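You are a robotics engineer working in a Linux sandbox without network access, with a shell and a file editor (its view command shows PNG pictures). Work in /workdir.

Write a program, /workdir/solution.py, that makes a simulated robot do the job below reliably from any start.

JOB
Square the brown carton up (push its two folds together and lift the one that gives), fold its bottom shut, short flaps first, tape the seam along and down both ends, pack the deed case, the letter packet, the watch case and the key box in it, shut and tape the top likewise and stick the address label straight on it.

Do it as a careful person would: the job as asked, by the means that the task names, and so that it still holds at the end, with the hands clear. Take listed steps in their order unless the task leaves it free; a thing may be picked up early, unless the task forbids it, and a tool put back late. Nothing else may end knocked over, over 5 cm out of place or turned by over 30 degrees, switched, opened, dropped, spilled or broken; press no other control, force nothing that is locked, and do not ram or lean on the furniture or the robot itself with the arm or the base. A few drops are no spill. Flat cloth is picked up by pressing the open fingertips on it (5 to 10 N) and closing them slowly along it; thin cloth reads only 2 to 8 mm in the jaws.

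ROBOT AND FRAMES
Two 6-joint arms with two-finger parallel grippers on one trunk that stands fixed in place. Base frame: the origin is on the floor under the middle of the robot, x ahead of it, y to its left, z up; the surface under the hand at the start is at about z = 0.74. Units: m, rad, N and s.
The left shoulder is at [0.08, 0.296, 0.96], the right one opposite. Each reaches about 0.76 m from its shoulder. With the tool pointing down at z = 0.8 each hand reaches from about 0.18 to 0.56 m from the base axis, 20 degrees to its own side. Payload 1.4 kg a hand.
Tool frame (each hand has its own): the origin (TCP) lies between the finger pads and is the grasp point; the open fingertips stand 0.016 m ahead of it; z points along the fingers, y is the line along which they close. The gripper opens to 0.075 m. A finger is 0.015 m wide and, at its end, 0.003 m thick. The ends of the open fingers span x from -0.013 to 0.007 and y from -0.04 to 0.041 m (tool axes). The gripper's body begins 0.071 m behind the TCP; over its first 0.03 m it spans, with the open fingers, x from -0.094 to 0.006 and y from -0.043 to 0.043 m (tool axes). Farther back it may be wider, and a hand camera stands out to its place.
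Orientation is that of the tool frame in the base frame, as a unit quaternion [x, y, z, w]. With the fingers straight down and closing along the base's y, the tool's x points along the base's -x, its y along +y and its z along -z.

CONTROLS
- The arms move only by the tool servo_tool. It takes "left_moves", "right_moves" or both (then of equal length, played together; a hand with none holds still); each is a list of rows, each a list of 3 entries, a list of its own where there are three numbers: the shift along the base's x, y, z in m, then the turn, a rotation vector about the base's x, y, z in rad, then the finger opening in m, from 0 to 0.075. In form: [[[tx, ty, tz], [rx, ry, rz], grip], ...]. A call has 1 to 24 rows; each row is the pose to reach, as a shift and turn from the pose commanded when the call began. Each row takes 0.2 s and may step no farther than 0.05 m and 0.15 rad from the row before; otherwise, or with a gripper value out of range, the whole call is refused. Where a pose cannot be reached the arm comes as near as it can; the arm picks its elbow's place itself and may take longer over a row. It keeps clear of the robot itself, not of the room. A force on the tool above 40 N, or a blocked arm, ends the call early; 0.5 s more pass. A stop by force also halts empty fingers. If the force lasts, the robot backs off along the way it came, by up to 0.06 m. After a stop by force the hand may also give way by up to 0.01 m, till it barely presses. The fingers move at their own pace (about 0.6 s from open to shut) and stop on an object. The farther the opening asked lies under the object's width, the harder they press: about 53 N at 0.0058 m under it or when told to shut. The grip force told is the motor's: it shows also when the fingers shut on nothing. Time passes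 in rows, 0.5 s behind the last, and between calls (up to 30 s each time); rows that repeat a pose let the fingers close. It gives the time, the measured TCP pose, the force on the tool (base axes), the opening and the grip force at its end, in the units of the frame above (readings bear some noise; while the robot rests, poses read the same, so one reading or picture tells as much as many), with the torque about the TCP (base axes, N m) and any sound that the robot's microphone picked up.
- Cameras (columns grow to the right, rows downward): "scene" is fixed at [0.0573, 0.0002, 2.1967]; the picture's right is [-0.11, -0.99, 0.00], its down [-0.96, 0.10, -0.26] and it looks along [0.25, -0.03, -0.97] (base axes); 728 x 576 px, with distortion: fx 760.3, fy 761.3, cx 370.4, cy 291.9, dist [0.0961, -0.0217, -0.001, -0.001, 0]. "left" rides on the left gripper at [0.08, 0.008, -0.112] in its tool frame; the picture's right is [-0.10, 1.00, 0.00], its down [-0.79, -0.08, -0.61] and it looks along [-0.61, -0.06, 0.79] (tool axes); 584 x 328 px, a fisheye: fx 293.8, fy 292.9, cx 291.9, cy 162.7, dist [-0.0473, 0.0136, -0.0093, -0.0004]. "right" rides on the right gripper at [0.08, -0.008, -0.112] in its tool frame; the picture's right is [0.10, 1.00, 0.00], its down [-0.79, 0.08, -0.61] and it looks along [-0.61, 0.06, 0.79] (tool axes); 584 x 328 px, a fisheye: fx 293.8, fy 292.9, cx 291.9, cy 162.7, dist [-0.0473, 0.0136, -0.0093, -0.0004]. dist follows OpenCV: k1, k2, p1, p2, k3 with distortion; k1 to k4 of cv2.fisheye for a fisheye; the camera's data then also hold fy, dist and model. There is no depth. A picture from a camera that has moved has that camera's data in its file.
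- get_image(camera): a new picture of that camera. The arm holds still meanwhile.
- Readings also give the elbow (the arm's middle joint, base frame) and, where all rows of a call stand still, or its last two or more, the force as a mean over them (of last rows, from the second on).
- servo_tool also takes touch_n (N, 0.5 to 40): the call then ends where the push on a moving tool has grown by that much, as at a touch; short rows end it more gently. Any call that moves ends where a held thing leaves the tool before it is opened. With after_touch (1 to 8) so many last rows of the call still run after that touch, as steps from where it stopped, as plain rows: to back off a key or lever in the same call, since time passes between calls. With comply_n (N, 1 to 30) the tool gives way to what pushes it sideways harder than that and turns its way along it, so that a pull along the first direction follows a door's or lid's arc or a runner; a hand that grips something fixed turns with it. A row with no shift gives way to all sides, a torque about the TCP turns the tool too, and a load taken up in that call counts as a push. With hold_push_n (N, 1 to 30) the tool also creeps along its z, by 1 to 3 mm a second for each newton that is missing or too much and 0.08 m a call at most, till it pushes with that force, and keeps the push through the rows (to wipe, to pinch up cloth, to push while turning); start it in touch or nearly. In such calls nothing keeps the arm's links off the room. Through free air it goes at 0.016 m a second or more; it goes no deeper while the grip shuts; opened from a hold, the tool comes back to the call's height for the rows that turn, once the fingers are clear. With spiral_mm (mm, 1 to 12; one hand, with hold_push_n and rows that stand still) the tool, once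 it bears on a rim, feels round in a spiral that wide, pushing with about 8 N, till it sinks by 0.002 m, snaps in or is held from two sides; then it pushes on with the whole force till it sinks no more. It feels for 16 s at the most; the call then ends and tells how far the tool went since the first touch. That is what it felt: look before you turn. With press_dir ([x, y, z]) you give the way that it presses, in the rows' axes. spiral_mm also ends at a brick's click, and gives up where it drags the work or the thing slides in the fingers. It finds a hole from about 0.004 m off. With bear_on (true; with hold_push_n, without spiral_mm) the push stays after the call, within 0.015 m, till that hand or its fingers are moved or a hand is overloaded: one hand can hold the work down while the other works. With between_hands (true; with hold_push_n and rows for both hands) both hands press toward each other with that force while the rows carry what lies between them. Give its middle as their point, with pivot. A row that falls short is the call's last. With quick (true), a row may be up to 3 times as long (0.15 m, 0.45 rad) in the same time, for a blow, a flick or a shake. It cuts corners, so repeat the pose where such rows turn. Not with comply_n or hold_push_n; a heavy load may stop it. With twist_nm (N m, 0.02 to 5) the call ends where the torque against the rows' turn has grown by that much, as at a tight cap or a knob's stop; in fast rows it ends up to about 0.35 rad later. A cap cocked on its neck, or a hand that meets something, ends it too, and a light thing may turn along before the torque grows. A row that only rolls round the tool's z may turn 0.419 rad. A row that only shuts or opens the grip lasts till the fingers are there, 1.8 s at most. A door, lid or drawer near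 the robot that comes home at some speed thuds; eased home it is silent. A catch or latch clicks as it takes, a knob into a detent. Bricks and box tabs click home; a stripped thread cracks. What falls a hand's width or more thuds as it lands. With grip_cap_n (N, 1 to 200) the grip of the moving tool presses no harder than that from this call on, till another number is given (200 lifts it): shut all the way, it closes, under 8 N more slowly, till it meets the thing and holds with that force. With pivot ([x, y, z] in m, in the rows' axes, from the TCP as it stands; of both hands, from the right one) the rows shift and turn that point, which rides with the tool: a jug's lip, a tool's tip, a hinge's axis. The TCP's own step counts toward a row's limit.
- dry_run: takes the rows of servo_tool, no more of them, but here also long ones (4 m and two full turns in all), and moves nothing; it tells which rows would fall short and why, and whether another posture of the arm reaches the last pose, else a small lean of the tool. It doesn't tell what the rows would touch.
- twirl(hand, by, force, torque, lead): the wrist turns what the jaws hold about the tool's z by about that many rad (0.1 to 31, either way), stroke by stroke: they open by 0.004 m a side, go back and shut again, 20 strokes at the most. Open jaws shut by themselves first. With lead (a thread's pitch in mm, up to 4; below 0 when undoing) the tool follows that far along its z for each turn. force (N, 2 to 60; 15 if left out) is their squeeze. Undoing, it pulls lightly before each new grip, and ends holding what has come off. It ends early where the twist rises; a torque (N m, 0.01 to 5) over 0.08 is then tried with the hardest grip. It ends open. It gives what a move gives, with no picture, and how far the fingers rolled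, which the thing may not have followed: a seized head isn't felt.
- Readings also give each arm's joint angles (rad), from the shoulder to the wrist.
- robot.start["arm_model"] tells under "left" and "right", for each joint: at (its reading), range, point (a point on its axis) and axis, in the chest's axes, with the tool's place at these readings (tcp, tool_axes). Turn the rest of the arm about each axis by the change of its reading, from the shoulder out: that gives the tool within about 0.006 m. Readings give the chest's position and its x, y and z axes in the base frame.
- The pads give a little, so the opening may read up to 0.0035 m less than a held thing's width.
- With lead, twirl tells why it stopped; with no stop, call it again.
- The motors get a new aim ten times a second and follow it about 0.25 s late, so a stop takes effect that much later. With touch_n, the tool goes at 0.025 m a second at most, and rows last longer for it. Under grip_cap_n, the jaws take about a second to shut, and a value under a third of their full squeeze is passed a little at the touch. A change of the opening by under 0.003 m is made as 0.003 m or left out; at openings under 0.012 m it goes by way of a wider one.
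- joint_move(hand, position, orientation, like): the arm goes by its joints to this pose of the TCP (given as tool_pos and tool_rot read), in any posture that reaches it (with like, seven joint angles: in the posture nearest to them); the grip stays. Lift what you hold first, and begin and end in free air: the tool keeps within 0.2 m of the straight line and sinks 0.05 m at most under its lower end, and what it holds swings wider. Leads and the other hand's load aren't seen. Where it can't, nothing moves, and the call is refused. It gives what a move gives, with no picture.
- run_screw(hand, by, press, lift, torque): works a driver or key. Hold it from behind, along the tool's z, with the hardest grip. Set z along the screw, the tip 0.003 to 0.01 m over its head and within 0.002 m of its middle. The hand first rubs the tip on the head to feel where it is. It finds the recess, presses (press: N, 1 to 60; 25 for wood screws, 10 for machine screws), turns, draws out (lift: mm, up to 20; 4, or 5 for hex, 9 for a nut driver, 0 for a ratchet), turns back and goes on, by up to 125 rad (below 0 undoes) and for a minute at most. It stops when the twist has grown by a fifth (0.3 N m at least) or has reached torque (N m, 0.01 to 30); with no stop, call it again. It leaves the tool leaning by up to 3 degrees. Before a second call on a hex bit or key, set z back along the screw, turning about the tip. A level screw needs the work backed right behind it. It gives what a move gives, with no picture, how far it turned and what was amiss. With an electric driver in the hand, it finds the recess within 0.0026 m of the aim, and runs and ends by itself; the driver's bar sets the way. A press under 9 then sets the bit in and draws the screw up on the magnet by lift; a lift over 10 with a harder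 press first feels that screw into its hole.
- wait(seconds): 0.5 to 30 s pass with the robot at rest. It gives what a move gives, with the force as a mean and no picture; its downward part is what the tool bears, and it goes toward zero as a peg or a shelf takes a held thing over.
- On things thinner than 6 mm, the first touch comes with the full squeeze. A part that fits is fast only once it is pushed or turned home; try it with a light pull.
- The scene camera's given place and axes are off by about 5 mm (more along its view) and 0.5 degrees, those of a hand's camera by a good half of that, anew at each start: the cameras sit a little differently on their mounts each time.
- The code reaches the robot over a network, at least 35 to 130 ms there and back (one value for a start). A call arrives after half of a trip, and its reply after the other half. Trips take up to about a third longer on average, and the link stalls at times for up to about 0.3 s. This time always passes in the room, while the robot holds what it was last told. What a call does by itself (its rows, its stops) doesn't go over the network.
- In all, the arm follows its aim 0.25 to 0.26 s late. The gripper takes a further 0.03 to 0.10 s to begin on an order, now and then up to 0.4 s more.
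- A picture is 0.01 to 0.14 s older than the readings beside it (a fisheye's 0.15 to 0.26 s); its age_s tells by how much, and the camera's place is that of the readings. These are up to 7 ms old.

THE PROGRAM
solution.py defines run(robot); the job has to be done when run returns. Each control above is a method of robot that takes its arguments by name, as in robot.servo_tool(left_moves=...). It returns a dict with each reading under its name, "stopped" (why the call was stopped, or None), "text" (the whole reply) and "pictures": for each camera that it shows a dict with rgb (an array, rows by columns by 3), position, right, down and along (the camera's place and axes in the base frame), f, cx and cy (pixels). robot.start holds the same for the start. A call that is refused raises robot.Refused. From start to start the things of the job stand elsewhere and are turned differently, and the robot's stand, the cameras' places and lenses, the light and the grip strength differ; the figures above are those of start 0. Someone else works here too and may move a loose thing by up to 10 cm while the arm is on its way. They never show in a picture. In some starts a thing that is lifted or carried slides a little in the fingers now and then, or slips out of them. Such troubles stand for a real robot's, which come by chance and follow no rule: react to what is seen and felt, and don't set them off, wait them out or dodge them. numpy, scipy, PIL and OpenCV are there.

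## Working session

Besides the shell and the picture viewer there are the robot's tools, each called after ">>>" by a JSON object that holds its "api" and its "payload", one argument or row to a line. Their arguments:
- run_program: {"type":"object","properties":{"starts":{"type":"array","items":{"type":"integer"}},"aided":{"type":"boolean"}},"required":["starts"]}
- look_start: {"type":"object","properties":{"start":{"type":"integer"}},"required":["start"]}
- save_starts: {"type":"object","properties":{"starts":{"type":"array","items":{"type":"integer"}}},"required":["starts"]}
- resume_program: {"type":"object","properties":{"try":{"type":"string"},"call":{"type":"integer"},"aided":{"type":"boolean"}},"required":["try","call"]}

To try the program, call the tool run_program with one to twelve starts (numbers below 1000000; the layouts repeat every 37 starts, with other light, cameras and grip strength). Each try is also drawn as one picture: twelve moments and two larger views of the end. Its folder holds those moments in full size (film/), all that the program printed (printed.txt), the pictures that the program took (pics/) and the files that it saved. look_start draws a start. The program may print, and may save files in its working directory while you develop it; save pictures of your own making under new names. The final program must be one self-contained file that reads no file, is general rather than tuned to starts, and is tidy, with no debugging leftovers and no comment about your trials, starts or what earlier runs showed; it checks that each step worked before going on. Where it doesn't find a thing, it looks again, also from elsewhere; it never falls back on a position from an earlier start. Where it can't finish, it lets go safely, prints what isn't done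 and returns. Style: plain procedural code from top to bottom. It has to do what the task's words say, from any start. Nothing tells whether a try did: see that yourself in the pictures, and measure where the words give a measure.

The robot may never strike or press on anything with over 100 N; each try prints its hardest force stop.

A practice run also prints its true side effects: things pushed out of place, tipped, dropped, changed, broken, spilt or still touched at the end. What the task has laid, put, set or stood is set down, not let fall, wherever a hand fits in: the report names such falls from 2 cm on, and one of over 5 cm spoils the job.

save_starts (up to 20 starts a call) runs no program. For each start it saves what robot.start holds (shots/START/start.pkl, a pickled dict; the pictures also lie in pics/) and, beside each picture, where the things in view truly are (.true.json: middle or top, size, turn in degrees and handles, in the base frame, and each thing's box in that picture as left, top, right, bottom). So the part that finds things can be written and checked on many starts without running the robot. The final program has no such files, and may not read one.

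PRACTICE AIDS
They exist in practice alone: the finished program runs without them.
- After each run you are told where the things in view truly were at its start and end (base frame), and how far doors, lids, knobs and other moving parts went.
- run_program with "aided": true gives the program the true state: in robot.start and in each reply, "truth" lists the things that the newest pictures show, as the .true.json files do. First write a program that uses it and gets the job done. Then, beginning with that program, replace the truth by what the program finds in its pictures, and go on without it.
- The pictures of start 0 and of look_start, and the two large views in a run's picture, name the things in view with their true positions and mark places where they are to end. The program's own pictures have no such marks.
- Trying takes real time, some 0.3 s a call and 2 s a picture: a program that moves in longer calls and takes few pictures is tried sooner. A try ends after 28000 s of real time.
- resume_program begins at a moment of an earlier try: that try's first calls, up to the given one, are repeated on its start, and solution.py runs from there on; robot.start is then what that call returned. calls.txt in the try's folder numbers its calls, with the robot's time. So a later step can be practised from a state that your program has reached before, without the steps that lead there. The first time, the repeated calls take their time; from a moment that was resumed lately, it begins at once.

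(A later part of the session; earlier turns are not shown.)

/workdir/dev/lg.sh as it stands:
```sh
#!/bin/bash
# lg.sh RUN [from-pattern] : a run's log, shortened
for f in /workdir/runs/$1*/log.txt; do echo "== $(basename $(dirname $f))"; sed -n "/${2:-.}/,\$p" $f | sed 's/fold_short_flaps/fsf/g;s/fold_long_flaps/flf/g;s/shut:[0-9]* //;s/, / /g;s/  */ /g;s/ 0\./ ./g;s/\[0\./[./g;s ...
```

```bash
cd /workdir; dev/lg.sh 153_start155 '# label' | head -24; python3 dev/at.py 153_start155 1100 1210 4 .7; for s in 154 156; do grep -B5 -A6 STOP runs/153_start$s/log.txt | grep -A6 -B5 "left hand" | sed 's/  */ /g' | cut -c1-230; done
```

```text
== 153_start155
# label t1113
 label (0 .4 -1) [. . .] .111 .043
 carton t1113 90 [.417 .004 3.134] .99 [ .627 .706 7.328 200. ] true None lt 100 rt 90 ft 90 bt 90
 find feeder scene [.722 .363 .096] .98 err (array([-10. 8.]) 0)
 find feeder left [.748 .372 .098] .63 err (array([16. 17.]) 1)
 !! t1121 <lambda> the feeder has been moved take_label:2056 expect:964
 find feeder left [.744 .373 .104] .64 err (array([12. 18.]) 1)
 carton t1156 90 [ .36 -.005 3.33 ] .95 [ .808 .758 9.042 200. ] true None lt 100 rt 90 ft 90 bt 90
 NOTE t1163 heard: thud thud thud
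 carton t1197 None [ .36 -.005 3.33 ] .92 [ 2.157 13.273 28.229 200. ] true None
 carton t1198 None [ .36 -.005 3.33 ] .92 [ 2.158 13.161 28.313 200. ] true None
 carton t1208 None [ .36 -.005 3.33 ] .66 [ 2.425 12.998 31.143 200. ] true None
FAILED t1208 Trouble('the carton is not to be seen as it should stand') body:5 steps:243 stick_label:2088 locate_carton:789
end 
157 157
662_scene 1104 | 666_right 1112 | 667_scene 1112 | 669_scene 1113 | 670_scene 1114 | 674_left 1120 | 676_left 1121 | 685_left 1132 | 687_left 1133 | 697_left 1156 | 698_scene 1156 | 714_scene 1197 | 716_scene 1198 | 719_left 1203 | 722_right 1208 | 723_scene 1208 | 724_scene 1208 |  carton t531 90 [ 0.392 0. -0.05 ] 0.99 [ 0.528 0.559 6.827 200. ] true ([0.396, -0.005, 0.748], 87.0) lb 90 fb 90 bb 90
 find letter packet scene [ 0.345 0.296 -1.12 ] 0.91 err (array([-4., 2.]), 0)
 carton t544 90 [ 0.392 0.002 -0.055] 0.95 [ 0.453 0.537 5.867 200. ] true ([0.396, -0.005, 0.748], 87.0) fb 90 bb 90
 take letter packet l [ 0.345 0.296 -1.12 ] [0. 0.2 0.016 0. 0. ] room 0.019 
 find letter packet left [ 0.341 0.299 -1.126] 0.55 err (array([-8., 5.]), -1)
 STOP t559 row 4 (left hand): 45 N ack_one:1982 take_good:1840 send:229 l* [ 3. -3. -42.] F[-1.8, -1.6, 6.0]<-[-0.8, 0.1, 1.5] r [-0. -1. -1.] F[0.7, 0.7, -0.6]<-[0.3, -0.5, -0.7]
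 !! t559 pack_one stopped in row 4 (left hand): the force on the tool passed its limit at 45 N (the readings are from after the stop); the commanded pose is now the mea pack_one:1982 take_good:1840 send:243
 find letter packet scene None err False
 find letter packet scene [ 0.39 0.267 -1.147] 0.68 err (array([-4., 2.]), 0)
 find letter packet scene [ 0.39 0.267 -1.147] 0.68 err (array([-4., 2.]), 0)
 take letter packet l [ 0.39 0.267 -1.147] [ 0. 0.45 -0.036 0.4 0. ] room 0.008 
 find letter packet left [ 0.386 0.27 -1.13 ] 0.49 err (array([-8., 5.]), 1)
 carton t608 90 [ 0.374 0.001 -0.061] 0.96 [ 0.678 0.668 9.457 200. ] true ([0.377, -0.008, 0.748], 86.0) lb 90 fb 90 bb 90
 find letter packet scene [ 0.397 0.416 -0.747] 0.93 err (array([-5., 7.]), 0)
 carton t622 90 [ 0.374 0. -0.065] 0.95 [ 0.649 0.869 9.045 200. ] true None lb 90 rb 90 fb 90 bb 90
 take letter packet l [ 0.397 0.416 -0.747] [0. 0.2 0.016 0. 0. ] room 0.019 
 find letter packet left [ 0.394 0.418 -0.742] 0.77 err (array([-8., 9.]), 0)
 STOP t637 row 4 (left hand): 43 N ack_one:1982 take_good:1840 send:229 l* [ 2. -1. -43.] F[0.5, 0.9, 5.1]<-[-0.9, 0.8, -0.4] r [-1. -0. 1.] F[-0.3, 0.2, -0.6]<-[-0.1, -0.7, 1.2]
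 !! t637 pack_one stopped in row 4 (left hand): the force on the tool passed its limit at 43 N (the readings are from after the stop); the commanded pose is now the mea pack_one:1982 take_good:1840 send:243
 find letter packet scene [ 0.389 0.361 -0.723] 0.61 err (array([-6., 6.]), 1)
 find letter packet scene [ 0.389 0.361 -0.737] 0.82 err (array([-6., 6.]), 0)
 carton t648 90 [ 0.374 0.001 -0.06 ] 0.97 [ 0.665 0.691 9.301 200. ] true ([0.377, -0.008, 0.748], 86.0)
 take letter packet l [ 0.389 0.361 -0.737] [0. 0.2 0.016 0. 0. ] room 0.019 
 find letter packet left [ 0.388 0.363 -0.734] 0.65 err (array([-7., 8.]), 0)
```

View /workdir/v/a.png

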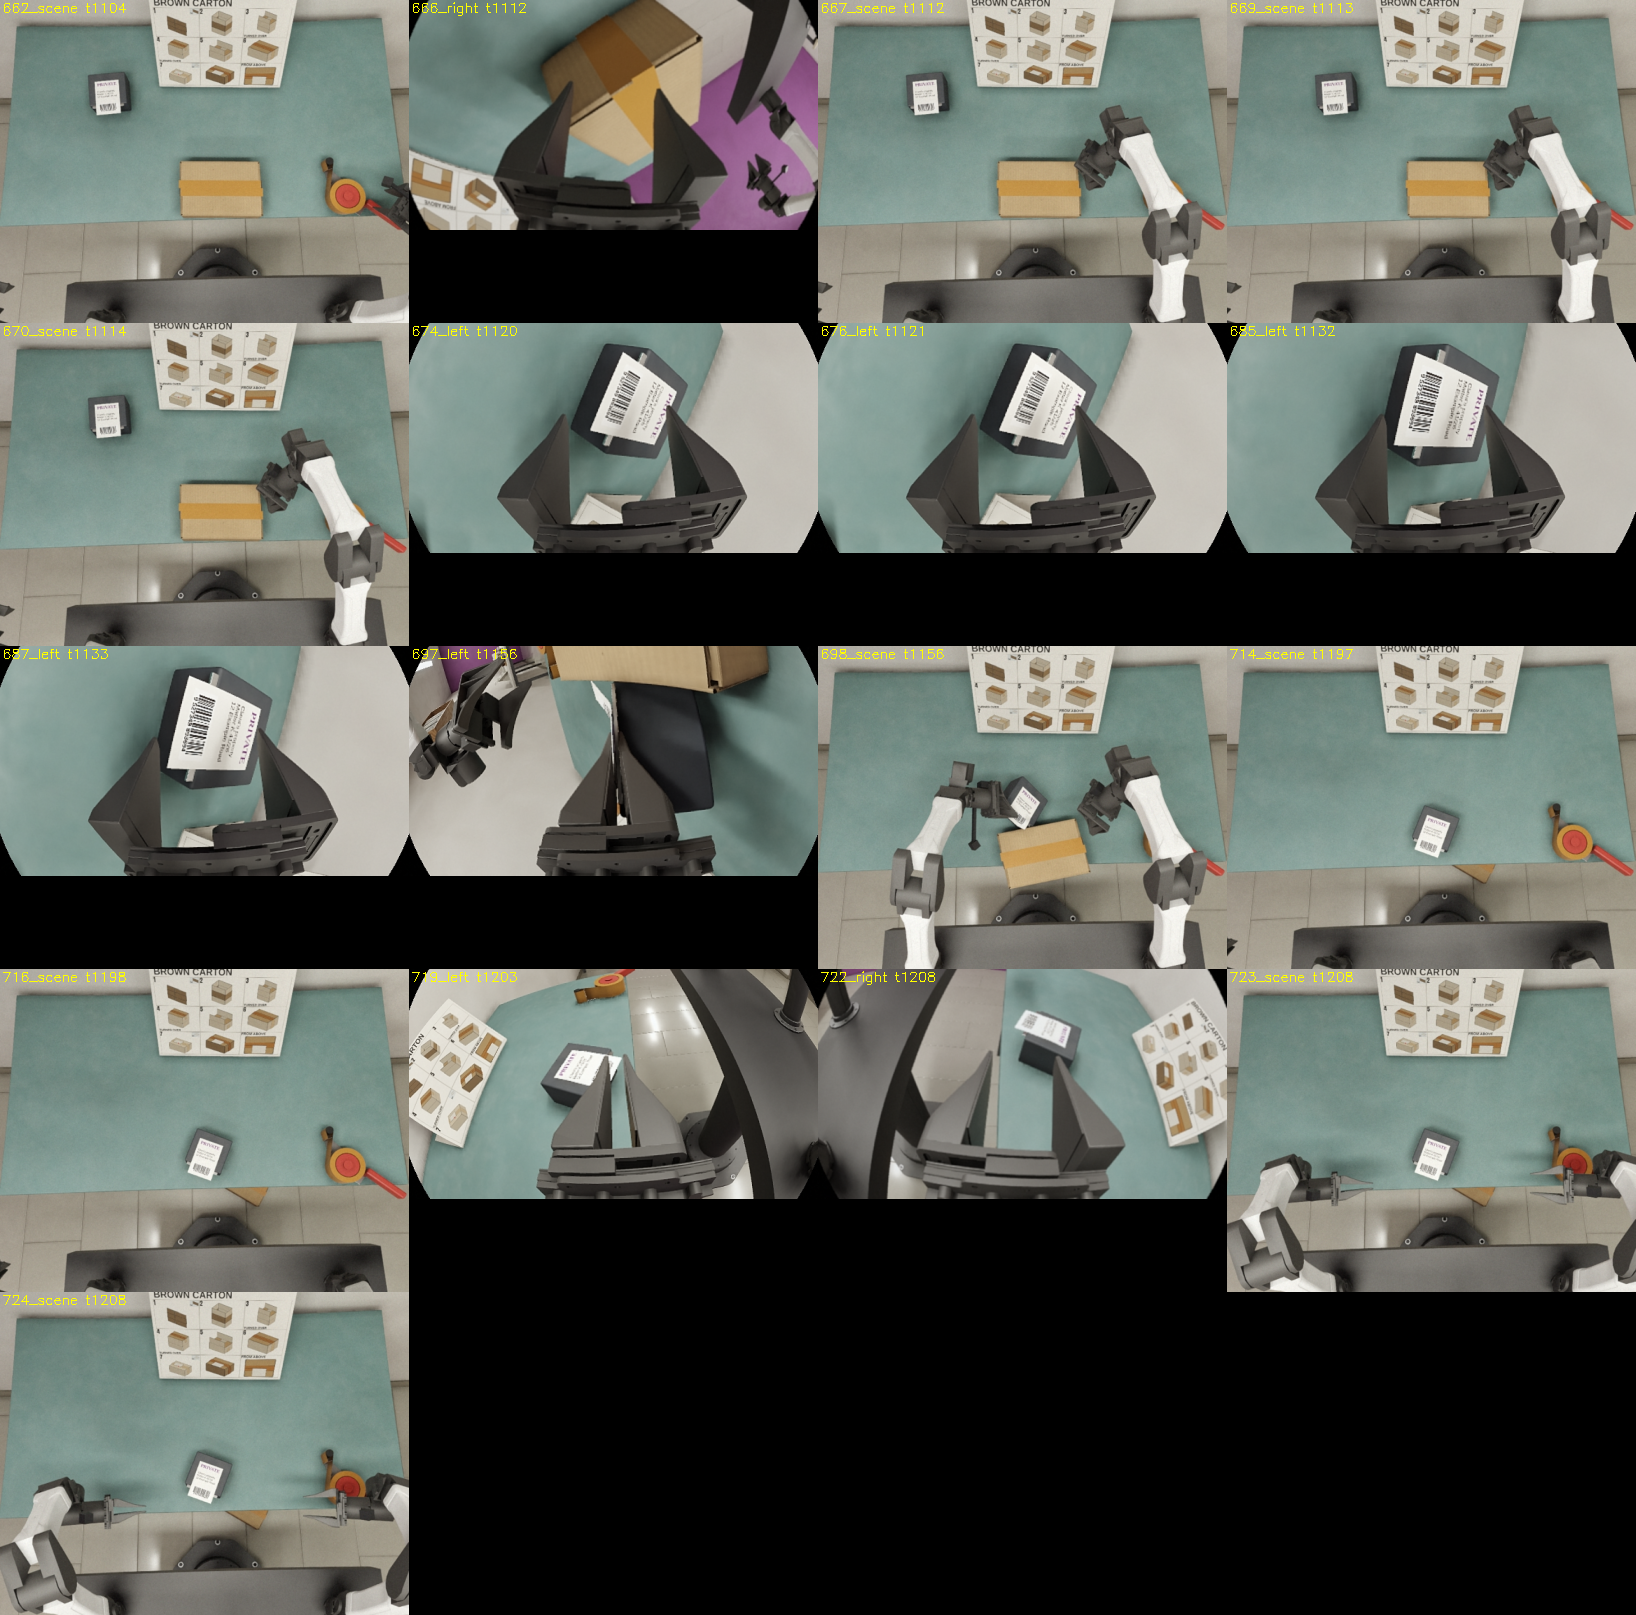

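```bash
cd /workdir && wc -l dev/src/*.py && cat dev/src/i_label.py
```

```text
   306 dev/src/a_core.py
   143 dev/src/b_route.py
   208 dev/src/c_see.py
   405 dev/src/d_things.py
   202 dev/src/e_carton.py
   170 dev/src/f_flaps.py
   323 dev/src/g_tape.py
   236 dev/src/h_goods.py
    98 dev/src/i_label.py
   122 dev/src/j_run.py
  2213 total


# ---------------------------------------------------------------- the label

LABEL_OFF_SEAM = 0.033
# The carton's walls spring back a little out of square, so its long edges lie askew by this much.
SKEW = -0.023


def on_label(spot, height, grip, back=0.0, dip=0.0):
    """The tool's pose round the label's free end; grip is (swung to the side, tilted down, side of the camera)."""
    swing, tilt, side = grip
    axes = yawed(spot[2] + swing) @ rot([0, tilt + dip, 0]) @ axes_from(X, side * Y)
    point = placed(np.array([0.016 - LABEL[0] / 2, -0.022 * np.sin(swing), height]), spot)
    return tip_pose(point - back * axes[:, 2], axes)


def label_spot(carton):
    """Where the label belongs: lengthwise on the far long flap."""
    turn = wrap(carton[2], np.pi)
    return np.array([*placed(LABEL_OFF_SEAM * X, [*carton[:2], turn])[:2], turn + SKEW - np.pi / 2])


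def label_poses(grip, carton):
    """The left hand's poses at the feeder and over the carton."""
    feeder, height = spot_of("feeder"), FEEDER[2] + 0.004
    taking = [on_label(feeder, height + up, grip, back, dip)
              for up, back, dip in ((0, 0.05, 0), (0, 0, 0), (0.008, 0, 0), (0.03, 0, -0.1), (0.06, 0, -0.2), (0.12, 0, -0.25))]
    laying = [on_label(label_spot(carton), BOTH_ENDS_SHUT + up, grip, 0, -0.05) for up in (0.08, 0.008, 0.013)]
    return taking, laying


def pressing(along, force=0.0, above=0.0):
    """The right fingertips side by side on the label."""
    middle, axes = top_of(BOTH_ENDS_SHUT)
    tool = rot(0.3 * rotvec(axes)) @ axes_from(0.6 * Y - 0.8 * Z, -Y)
    return tip_pose(middle + axes @ [LABEL_OFF_SEAM, along, above + 0.002], tool, -force * Z)


def label_choice():
    """The left hand's grip on the label, and the carton's spot, that leave most room."""
    def score(choice):
        (taking, laying), carton = label_poses(*choice), box_round(tube(BOTH_ENDS_SHUT), choice[1])
        free = min(box_gap(*arm_balls("left", pose, 0.03), carton) for pose in taking)
        return min(0.02, free, room("left", taking + laying, 0.03, ["feeder", "carton"])) - 0.03 * apart(choice[1], work)

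    work = STATE["work spot"]
    grips = [(swing, tilt, side) for tilt in (0.4, 0.5) for swing in (0, 0.4, -0.4) for side in (-1, 1)]
    return max(itertools.product(grips, [work + [0, y, turn] for y in (0, -0.05, -0.1) for turn in (0, 0.7)]), key=score)


def label_in_hand():
    pause()
    view, tool = look("left"), true_pose("left")
    return mask_of(view, "white")[near(view, view["rays"], tool[0] + tool[1] @ [0, 0, 0.05], 0.03)].mean() > 0.03


def take_label(grip):
    locate("feeder")
    eyes = [placed(np.array([back, 0, 0.22]), spot_of("feeder")) for back in (-0.17, -0.22, -0.27, -0.12)]
    set_opening(["left"], OPEN)
    if look_from("left", eyes, placed(FEEDER * Z - 0.02 * X, spot_of("feeder"))):
        expect("left", "feeder")
    taking, laying = label_poses(grip, spot_of("carton"))
    set_opening(["left"], 0.03)
    travel({"left": taking[0]})
    move({"left": taking[1:2]}, 0.01)
    set_opening(["left"], 0)
    move({"left": taking[2:]}, 0.005)
    travel({"left": laying[0]}, 0.6)
    if not label_in_hand():
        raise Trouble("the label is not between the fingers")


def stick_label():
    grip, stand = label_choice()
    persist(turn_to, stand + round(spot_of("carton")[2] / np.pi) * np.pi * Z, BOTH_ENDS_SHUT)
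    persist(take_label, grip)
    locate_carton(tube(BOTH_ENDS_SHUT), free=["right"])
    _, laying = label_poses(grip, spot_of("carton"))
    set_opening(["right"], 0.045)
    travel({"right": pressing(-0.1, 0, 0.06)})
    move({"left": laying[:2]}, 0.005)
    move({"right": [pressing(-0.03, 0, 0.01)]}, 0.015)
    move({"right": [pressing(-0.03), pressing(-0.03, 6)]}, 0.004)
    move({"left": laying[2:]}, 0.002, jaws={"left": 0.01})
    back = -unit(laying[2][1] @ Z * [1, 1, 0])
    move({"left": [shifted(laying[2], 0.03 * back)]}, 0.004)
    move({"left": [shifted(laying[2], 0.06 * back + 0.06 * Z)]})
    park(["left"])
    move({"right": [pressing(along, force, above) for along in (-0.03, -0.01, 0.01, 0.03, 0.048, -0.048)
                    for force, above in ((0, 0.006), (0, 0), (6, 0), (12, 0), (12, 0), (0, 0), (0, 0.006))]}, 0.01)
    move({"right": [pressing(-0.1, 0, 0.08)]})
    park()
    locate_carton(tube(BOTH_ENDS_SHUT))
    middle, axes = top_of(BOTH_ENDS_SHUT)
    if share_of(look("scene"), "white", middle + LABEL_OFF_SEAM * axes @ X, axes, (0.025, 0.04)) < 0.35:
        raise Trouble("the label does not lie on the carton")
```

```bash
cd /workdir && grep -n "^def " dev/src/*.py | awk -F: '{print $1": "$3}' | sed 's/dev\/src\///' | cut -c1-140
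```

```text
a_core.py: def unit(v)
a_core.py: def rot(vector)
a_core.py: def rotvec(matrix)
a_core.py: def yawed(angle)
a_core.py: def wrap(angle, period=2 * np.pi)
a_core.py: def axes_from(z, x)
a_core.py: def apart(one, other)
a_core.py: def box_corners(half)
a_core.py: def box_gap(centres, radii, box)
a_core.py: def chain(hand, q)
a_core.py: def joints_for(hand, pose, leeway=0.0)
a_core.py: def reach_margin(hand, pose)
a_core.py: def heading_of(hand, point)
a_core.py: def hand_balls(opening)
a_core.py: def arm_balls(hand, pose, opening)
a_core.py: def arms_gap(one, other)
a_core.py: def joint_torques(hand, q, loads)
a_core.py: def read_joints(hand)
a_core.py: def read_pose(hand)
a_core.py: def true_pose(hand)
a_core.py: def opening_of(hand)
a_core.py: def begin(robot)
a_core.py: def carry_nothing(hand)
a_core.py: def command_for(hand, pose)
a_core.py: def between(a, b, count)
a_core.py: def steps_between(a, b, step, turn)
a_core.py: def send(rows, options)
a_core.py: def play(paths, jaws=(), **options)
a_core.py: def lines(ways, step, turn)
a_core.py: def move(ways, step=0.03, turn=0.12, **options)
a_core.py: def together(poses)
a_core.py: def shifted(pose, by, push=(0, 0, 0))
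a_core.py: def tip_pose(point, axes, push=(0, 0, 0))
a_core.py: def set_opening(hands, opening, **options)
a_core.py: def pause(seconds=0.5)
b_route.py: def other_hand(hand)
b_route.py: def gaps(hand, pose, beside=None, ignore=(), opening=None)
b_route.py: def room(hand, poses, opening, ignore=("carton",))
b_route.py: def balls_now(hand)
b_route.py: def swing(hand, a, b, pace)
b_route.py: def detour(hand, way)
b_route.py: def route(hand, goal, beside, pace)
b_route.py: def travel(goals, pace=1.0)
b_route.py: def hidden_by(hand, pose, points)
b_route.py: def park_pose(hand)
b_route.py: def park(hands=HANDS)
b_route.py: def feel_table(poses)
b_route.py: def withdraw(hands)
b_route.py: def persist(step, *arguments, free=HANDS, tries=4)
c_see.py: def pixel_rays(picture)
c_see.py: def camera_pose(view, errors=None)
c_see.py: def on_level(view, rays, height)
c_see.py: def view_of(camera, picture)
c_see.py: def look(camera)
c_see.py: def mask_of(view, *names)
c_see.py: def grown(mask, pixels)
c_see.py: def share_of(view, colour, middle, axes, half)
c_see.py: def within_table(points)
c_see.py: def blobs(view, mask, height, join=2, overhang=0.01)
c_see.py: def outline(view, inside, outside=None, level=0.13, measure=None)
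c_see.py: def rim_edges(rays, corners)
c_see.py: def fit_outlines(outlines, model, start, spread, tolerances=(16, 8, 4, 2, 1.2, 1.2))
c_see.py: def placed(corners, spot)
c_see.py: def fit_on_table(outlines, bodies, starts, spread=(0.05, 0.05, 0.6))
c_see.py: def viewing_pose(hand, eyes, target, twist=0.0, raised=0.2)
c_see.py: def look_from(hand, eyes, target, **options)
d_things.py: def both_ends(points)
d_things.py: def lying(angle)
d_things.py: def standing(size)
d_things.py: def box_round(body, spot)
d_things.py: def note(name, spot, *bodies)
d_things.py: def spot_of(name)
d_things.py: def rectangle_round(points)
d_things.py: def flat_outline(view)
d_things.py: def find_lying_carton(view)
d_things.py: def tube(height, angle=np.pi / 2)
d_things.py: def near(view, rays, point, radius)
d_things.py: def find_carton(body, cameras=("scene",), views=(), angles=())
d_things.py: def locate_carton(body, angles=(), free=HANDS)
d_things.py: def expect_carton()
d_things.py: def top_of(height)
d_things.py: def good_outline(view, name)
d_things.py: def find_good(name, views)
d_things.py: def size_of(name)
d_things.py: def as_it_lies(points, lie=None)
d_things.py: def note_gun(spot)
d_things.py: def gun_outlines(view)
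d_things.py: def find_gun(views)
d_things.py: def label_outline(view)
d_things.py: def find_label(views)
d_things.py: def find(name, views)
d_things.py: def locate(name, free=HANDS)
d_things.py: def expect(hand, name)
d_things.py: def find_table(view)
d_things.py: def find_poster(view)
d_things.py: def mount_by_fingers(views)
d_things.py: def calibrate()
d_things.py: def survey()
e_carton.py: def folds_held(spot, force, angle=0.035, lean=0.7, gap=0.0, above=0.0)
e_carton.py: def raise_walls()
e_carton.py: def rearing(start, end, up, depth=0.035)
e_carton.py: def stand_up()
e_carton.py: def open_tube(angle)
e_carton.py: def dragging(hand, start, end, point, tilt, roll=0.0)
e_carton.py: def drag(ways, opening=0.03)
e_carton.py: def slide_flat(goal)
e_carton.py: def fingertip_way(hand, frames, half, force, stance)
e_carton.py: def carry_carton(ways, end, body)
e_carton.py: def tipping(start, end, heights, toward)
e_carton.py: def turning(start, end, height)
e_carton.py: def turn_to(goal, height)
e_carton.py: def tape_on_end(x, z)
e_carton.py: def quarters_tipped(expected)
e_carton.py: def tip_upright(spot)
e_carton.py: def turn_over()
f_flaps.py: def on_flap(hand, rim, side, fold=0.0, lean=0.0, tilt=0.3, opening=CARD, force=0.0, reach=0.05, aside=0.015)
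f_flaps.py: def astride_short_flaps(rim, angle, **options)
f_flaps.py: def on_far_flap(rim, fold, aside=0.093, tilt=1.3)
f_flaps.py: def against_near_flap(rim, fold, opening, force=0.0, gap=0.0)
f_flaps.py: def astride_seam(rim, push, above=0.0, back=0.0)
f_flaps.py: def braced(hand, poses)
f_flaps.py: def lag_of(hand, way=None)
f_flaps.py: def push_flap(hand, pose_at, stages, force)
f_flaps.py: def fold_short_flap(hand, rim, end, aside)
f_flaps.py: def fold_short_flaps(rim)
f_flaps.py: def fold_long_flaps(rim)
f_flaps.py: def pinch(hands)
f_flaps.py: def take_short_flaps(height, angle)
f_flaps.py: def bring_square(height, angle)
f_flaps.py: def square_up()
f_flaps.py: def shut(height)
f_flaps.py: def shut_top()
g_tape.py: def gun_grip(flipped, slant, along)
g_tape.py: def on_gun(place, axes, grip, push=(0, 0, 0))
g_tape.py: def at_gun(spot, grip, above=0.0)
g_tape.py: def carry_gun(grip)
g_tape.py: def gun_poses(spot, grip)
g_tape.py: def take_gun(grip)
g_tape.py: def leave_gun(spot, away)
g_tape.py: def put_gun(spot)
g_tape.py: def grip_as_seen()
g_tape.py: def rolling(rim, grip, along, above, lean, push)
g_tape.py: def roll(top, places, sideways=False)
g_tape.py: def start_strip(top)
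g_tape.py: def lay_strip(top)
g_tape.py: def gun_room(spot, grip, ignore=("gun",))
g_tape.py: def lay_gun_down()
g_tape.py: def carrying_choice(*spots)
g_tape.py: def swing_gun()
g_tape.py: def righting(spot, flipped, slant)
g_tape.py: def landing_spots()
g_tape.py: def wrist_work(grip, pose)
g_tape.py: def right_gun()
g_tape.py: def lean_gun()
g_tape.py: def gun_off(spot)
g_tape.py: def move_gun(end, free=HANDS)
g_tape.py: def hold_seam(height)
g_tape.py: def strip_lies(height)
g_tape.py: def tape_once(height)
g_tape.py: def tape_seam(height)
h_goods.py: def on_good(name, spot, grip, above=0.0)
h_goods.py: def plain(grip, lean=0.0)
h_goods.py: def opening_for(name, grip)
h_goods.py: def balls_of(name, spot)
h_goods.py: def carry_good(hand, name, grip)
h_goods.py: def packing_poses(hand, name, carton, grip)
h_goods.py: def picking_poses(name, spot, grip)
h_goods.py: def gripped_as_meant(hand, name, grip)
h_goods.py: def take_good(hand, name, grip)
h_goods.py: def put_good(hand, name, poses, play_in_jaws=0.01)
h_goods.py: def put_on_table(hand, name, spot, grip)
h_goods.py: def lay_goods_down()
h_goods.py: def picking_room(name, spot, hand, grip)
h_goods.py: def packing_choice(name, spot, skews=(0, 0.2, -0.2))
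h_goods.py: def clearance(name, spot, boxes)
h_goods.py: def boxes_but(*names)
h_goods.py: def free_spots(name)
h_goods.py: def lies_flat(name)
h_goods.py: def draw_near(name, free=HANDS)
h_goods.py: def best_grips(name)
h_goods.py: def put_aside(name, least_room=0.005)
h_goods.py: def in_carton(name)
h_goods.py: def pack_one(name)
h_goods.py: def pack()
i_label.py: def on_label(spot, height, grip, back=0.0, dip=0.0)
i_label.py: def label_spot(carton)
i_label.py: def label_poses(grip, carton)
i_label.py: def pressing(along, force=0.0, above=0.0)
i_label.py: def label_choice()
i_label.py: def label_in_hand()
i_label.py: def take_label(grip)
i_label.py: def stick_label()
j_run.py: def area(spot, x, y)
j_run.py: def plan_work()
j_run.py: def gun_stand(movable)
j_run.py: def gun_areas(spot)
j_run.py: def in_guns_way(name, spot)
j_run.py: def make_room()
j_run.py: def return_gun()
j_run.py: def look_round()
j_run.py: def give_up()
j_run.py: def run(robot)
```

```bash
cd /workdir && sed -n '/^def label_outline/,/^def find_table/p' dev/src/d_things.py && sed -n '/^def fit_outlines/,$p' dev/src/c_see.py && sed -n '/^def feel_table/,$p' dev/src/b_route.py && grep -n "^FEEDER\|^LABEL" dev/src/*.py
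```

```text
def label_outline(view):
    pale = (view["colour"][..., 2] > 0.15) & (view["colour"][..., 0] > 0.1) & (abs(view["colour"][..., 1]) < 0.17)
    dark, thin = mask_of(view, "dark"), 7 if view["camera"] in HANDS else 1
    broad = grown(grown(grown(pale, 3), -3 - thin), thin + 1)
    for _, points, patch in blobs(view, pale & broad & grown(grown(pale, -1), 2), TABLE + FEEDER[2], join=2):
        spot, length, width = rectangle_round(points)
        whole = cv2.fillConvexPoly(np.zeros(patch.shape, np.uint8), cv2.convexHull(cv2.findNonZero(patch.astype(np.uint8))), 1) > 0
        if abs(length - 0.114) < 0.02 and abs(width - 0.076) < 0.015 and dark[grown(whole, 5) & ~grown(whole, 2)].mean() > 0.25:
            light = np.where(grown(whole, -1), 9, np.exp(view["colour"][..., 2]))
            level = (np.percentile(np.exp(view["colour"][patch, 2]), 75) + np.where(grown(dark, 3), np.median(light[dark]), 1)) / 2
            return (view, outline(view, whole, ~whole, level, np.minimum(light, 2 * level))), spot
    return None


def find_label(views):
    found = [seen for seen in map(label_outline, views) if seen]
    if not found:
        return False
    body = standing([*LABEL, 0.0002]) + FEEDER * Z
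    spot, share = fit_on_table([seen for seen, _ in found], [body] * len(found), [found[0][1]], (0.02, 0.02, 0.2))
    STATE["fit"] = share
    if share > 0.6:
        note("feeder", spot, standing(FEEDER) + 0.026 * X, body)
    return share > 0.6


def find(name, views):
    return find_good(name, views) if name in GOODS else {"gun": find_gun, "feeder": find_label}[name](views)


def locate(name, free=HANDS):
    """Looks for a thing from above, then with the free hands out of the way, then through their cameras."""
    if STATE.pop("seen from close", None) == name:
        return
    if find(name, [look("scene")]):
        if not any(hidden_by(hand, ARM[hand]["aim"], placed(THINGS[name]["body"], spot_of(name))) for hand in free):
            return
    park(free)
    if find(name, [look("scene")]):
        return
    places = [(x, y * SIDE[hand]) for hand in free for x, y in ((0.3, 0.5), (0.45, 0.55), (0.65, 0.4), (0.65, 0.15), (0.35, 0.25))]
    if name in THINGS:
        places = [placed(-0.05 * X * (name == "gun"), spot_of(name))[:2]] + sorted(places, key=lambda place: -place[1] * spot_of(name)[1])
    for x, y in places:
        hand, target = HANDS[int(y < 0)], np.array([x, y, TABLE])
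        view = hand in free and look_from(hand, [(out, y, 1.07) for out in (0.8 * x, 0.4, 0.33)], target, raised=0.05)
        if view and find(name, [view]):
            return
    raise Trouble("the %s is not to be found" % name)


def expect(hand, name):
    """Has a close look at a thing, notes it anew and makes sure that it has not been moved.
    What cannot be made out from here has to be found from above at the same spot once more."""
    pause()
    before = spot_of(name)
    close = find(name, [look(hand)])
    if not close and not find(name, [look("scene")]) and apart(STATE.pop("missed at", 0), before) > 0.01:
        STATE["missed at"] = before
        raise Trouble("the %s is gone" % name)
    spot = THINGS[name]["spot"]
    spot[2] = before[2] + wrap(spot[2] - before[2], 2 * np.pi if name == "gun" else np.pi)
    if apart(spot, before) > 0.025:
        STATE["seen from close"] = close and name
        raise Trouble("the %s has been moved" % name)


def find_table(view):
def fit_outlines(outlines, model, start, spread, tolerances=(16, 8, 4, 2, 1.2, 1.2)):
    """Adjusts numbers till convex bodies match outlines (view, rays). model(numbers) gives for each outline
    the camera's pose and the body's corners. Returns the numbers, each outline's misses in pixels
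    and how unsure each number is."""
    def seen(numbers):
        return [(corners - pose[0]) @ pose[1] for pose, corners in model(numbers)]

    def misses(numbers, edges):
        return [view["f"] * (rays * unit(np.cross(corners[i], corners[j]))).sum(1)
                for (view, rays), corners, (i, j) in zip(outlines, seen(numbers), edges)]

    numbers, spread = np.array(start, float), np.asarray(spread, float)
    for tolerance in np.repeat(tolerances, 2):
        edges = [rim_edges(rays, corners) for (_, rays), corners in zip(outlines, seen(numbers))]
        miss = np.concatenate(misses(numbers, edges))
        slopes = np.column_stack([(np.concatenate(misses(numbers + 1e-5 * e, edges)) - miss) * 1e5
                                  for e in np.eye(len(numbers))])
        weighted = slopes.T * (0.1 / (tolerance ** 2 + miss ** 2) / (1 + (miss / tolerance / 2) ** 2))
        doubt = np.linalg.inv(weighted @ slopes + np.diag(spread ** -2))
        numbers = numbers - doubt @ (weighted @ miss + (numbers - start) / spread ** 2)
    edges = [rim_edges(rays, corners) for (_, rays), corners in zip(outlines, seen(numbers))]
    return numbers, misses(numbers, edges), np.sqrt(doubt.diagonal())


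def placed(corners, spot):
    """A body's corners when it stands on the table at a spot (x, y, turn)."""
    return corners @ yawed(spot[2]).T + [spot[0], spot[1], TABLE]


def fit_on_table(outlines, bodies, starts, spread=(0.05, 0.05, 0.6)):
    """The best spot of a thing, one body an outline, and the share of the outlines that it explains."""
    cameras = [camera_pose(view) for view, _ in outlines]
    fits = [fit_outlines(outlines, lambda spot: [(c, placed(b, spot)) for c, b in zip(cameras, bodies)], start, spread)
            for start in starts]
    return max(((spot, (abs(np.concatenate(miss)) < 1.5).mean()) for spot, miss, _ in fits), key=lambda fit: fit[1])


def viewing_pose(hand, eyes, target, twist=0.0, raised=0.2):
    """A free pose with the hand's camera at one of the eyes and the target clear of the fingers, or None."""
    s = SIDE[hand]
    mount = axes_from([-0.61, -0.06 * s, 0.79], np.array([-0.1 * s, 1, 0]))
    beside = balls_now(other_hand(hand))
    for eye in np.array(eyes, float):
        choices = []
        for roll in np.arange(0, 2 * np.pi, 0.15):
            axes = axes_from(target - eye, unit([0.3, 0.5, 0.1])) @ yawed(roll) @ rot([-raised, 0, 0]) @ mount.T
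            pose = (eye - axes @ [0.08, 0.008 * s, -0.112], axes)
            if reach_margin(hand, pose) > 0.12:
                choices.append((abs(joints_for(hand, pose)[5] - twist), roll, pose))
        for _, _, pose in sorted(choices):
            if gaps(hand, pose, beside, opening=OPEN).min() > 0.025:
                return pose
    return None


def look_from(hand, eyes, target, **options):
    pose = viewing_pose(hand, eyes, np.asarray(target, float), **options)
    if pose is None:
        return None
    travel({hand: pose})
    pause()
    return look(hand)
def feel_table(poses):
    """Lowers hands to poses in which the fingertips should just touch the table, and on till they do.
    Notes for each how much higher than thought the table is."""
    heights, depth = {hand: np.inf for hand in poses}, -0.006
    while heights:
        if depth > 0.02:
            raise Trouble("the table is not to be felt")
        move({hand: [shifted(poses[hand], -depth * Z)] * 2 for hand in heights}, 0.008)
        for hand, before in list(heights.items()):
            place, axes = true_pose(hand)
            heights[hand] = (place + axes @ TIP - poses[hand][0] - poses[hand][1] @ TIP)[2]
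            if before - heights[hand] < 0.001:
                ARM[hand]["felt"] += heights.pop(hand)
        depth += 0.004


def withdraw(hands):
    """Takes empty hands off the work, back along their fingers."""
    pause(1.5)
    for hand in hands:
        if len(ARM[hand]["held balls"]) and opening_of(hand) > 0.012:
            continue
        carry_nothing(hand)
        pose = ARM[hand]["aim"] = true_pose(hand)
        set_opening([hand], min(OPEN, opening_of(hand) + 0.02), grip_cap_n=200)
        ends = [shifted(pose, length * unit(0.5 * Z - pose[1] @ Z)) for length in (0.1, 0.06, 0.03)]
        for end in [end for end in ends if reach_margin(hand, end) > 0 and gaps(hand, end)[1] > 0][:1]:
            move({hand: [end]}, 0.015)


def persist(step, *arguments, free=HANDS, tries=4):
    """Runs a step, and after a trouble runs it again from its beginning."""
    for _ in range(tries - 1):
        try:
            return step(*arguments)
        except Trouble as trouble:
            print("At %.0f s: trying again, because %s." % (STATE["reply"]["time_s"], trouble))
            withdraw(free)
    return step(*arguments)
dev/src/d_things.py:26:FEEDER = np.array([0.12, 0.118, 0.075])
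dev/src/d_things.py:33:LABEL = np.array([0.114, 0.076])
dev/src/i_label.py:5:LABEL_OFF_SEAM = 0.033
```

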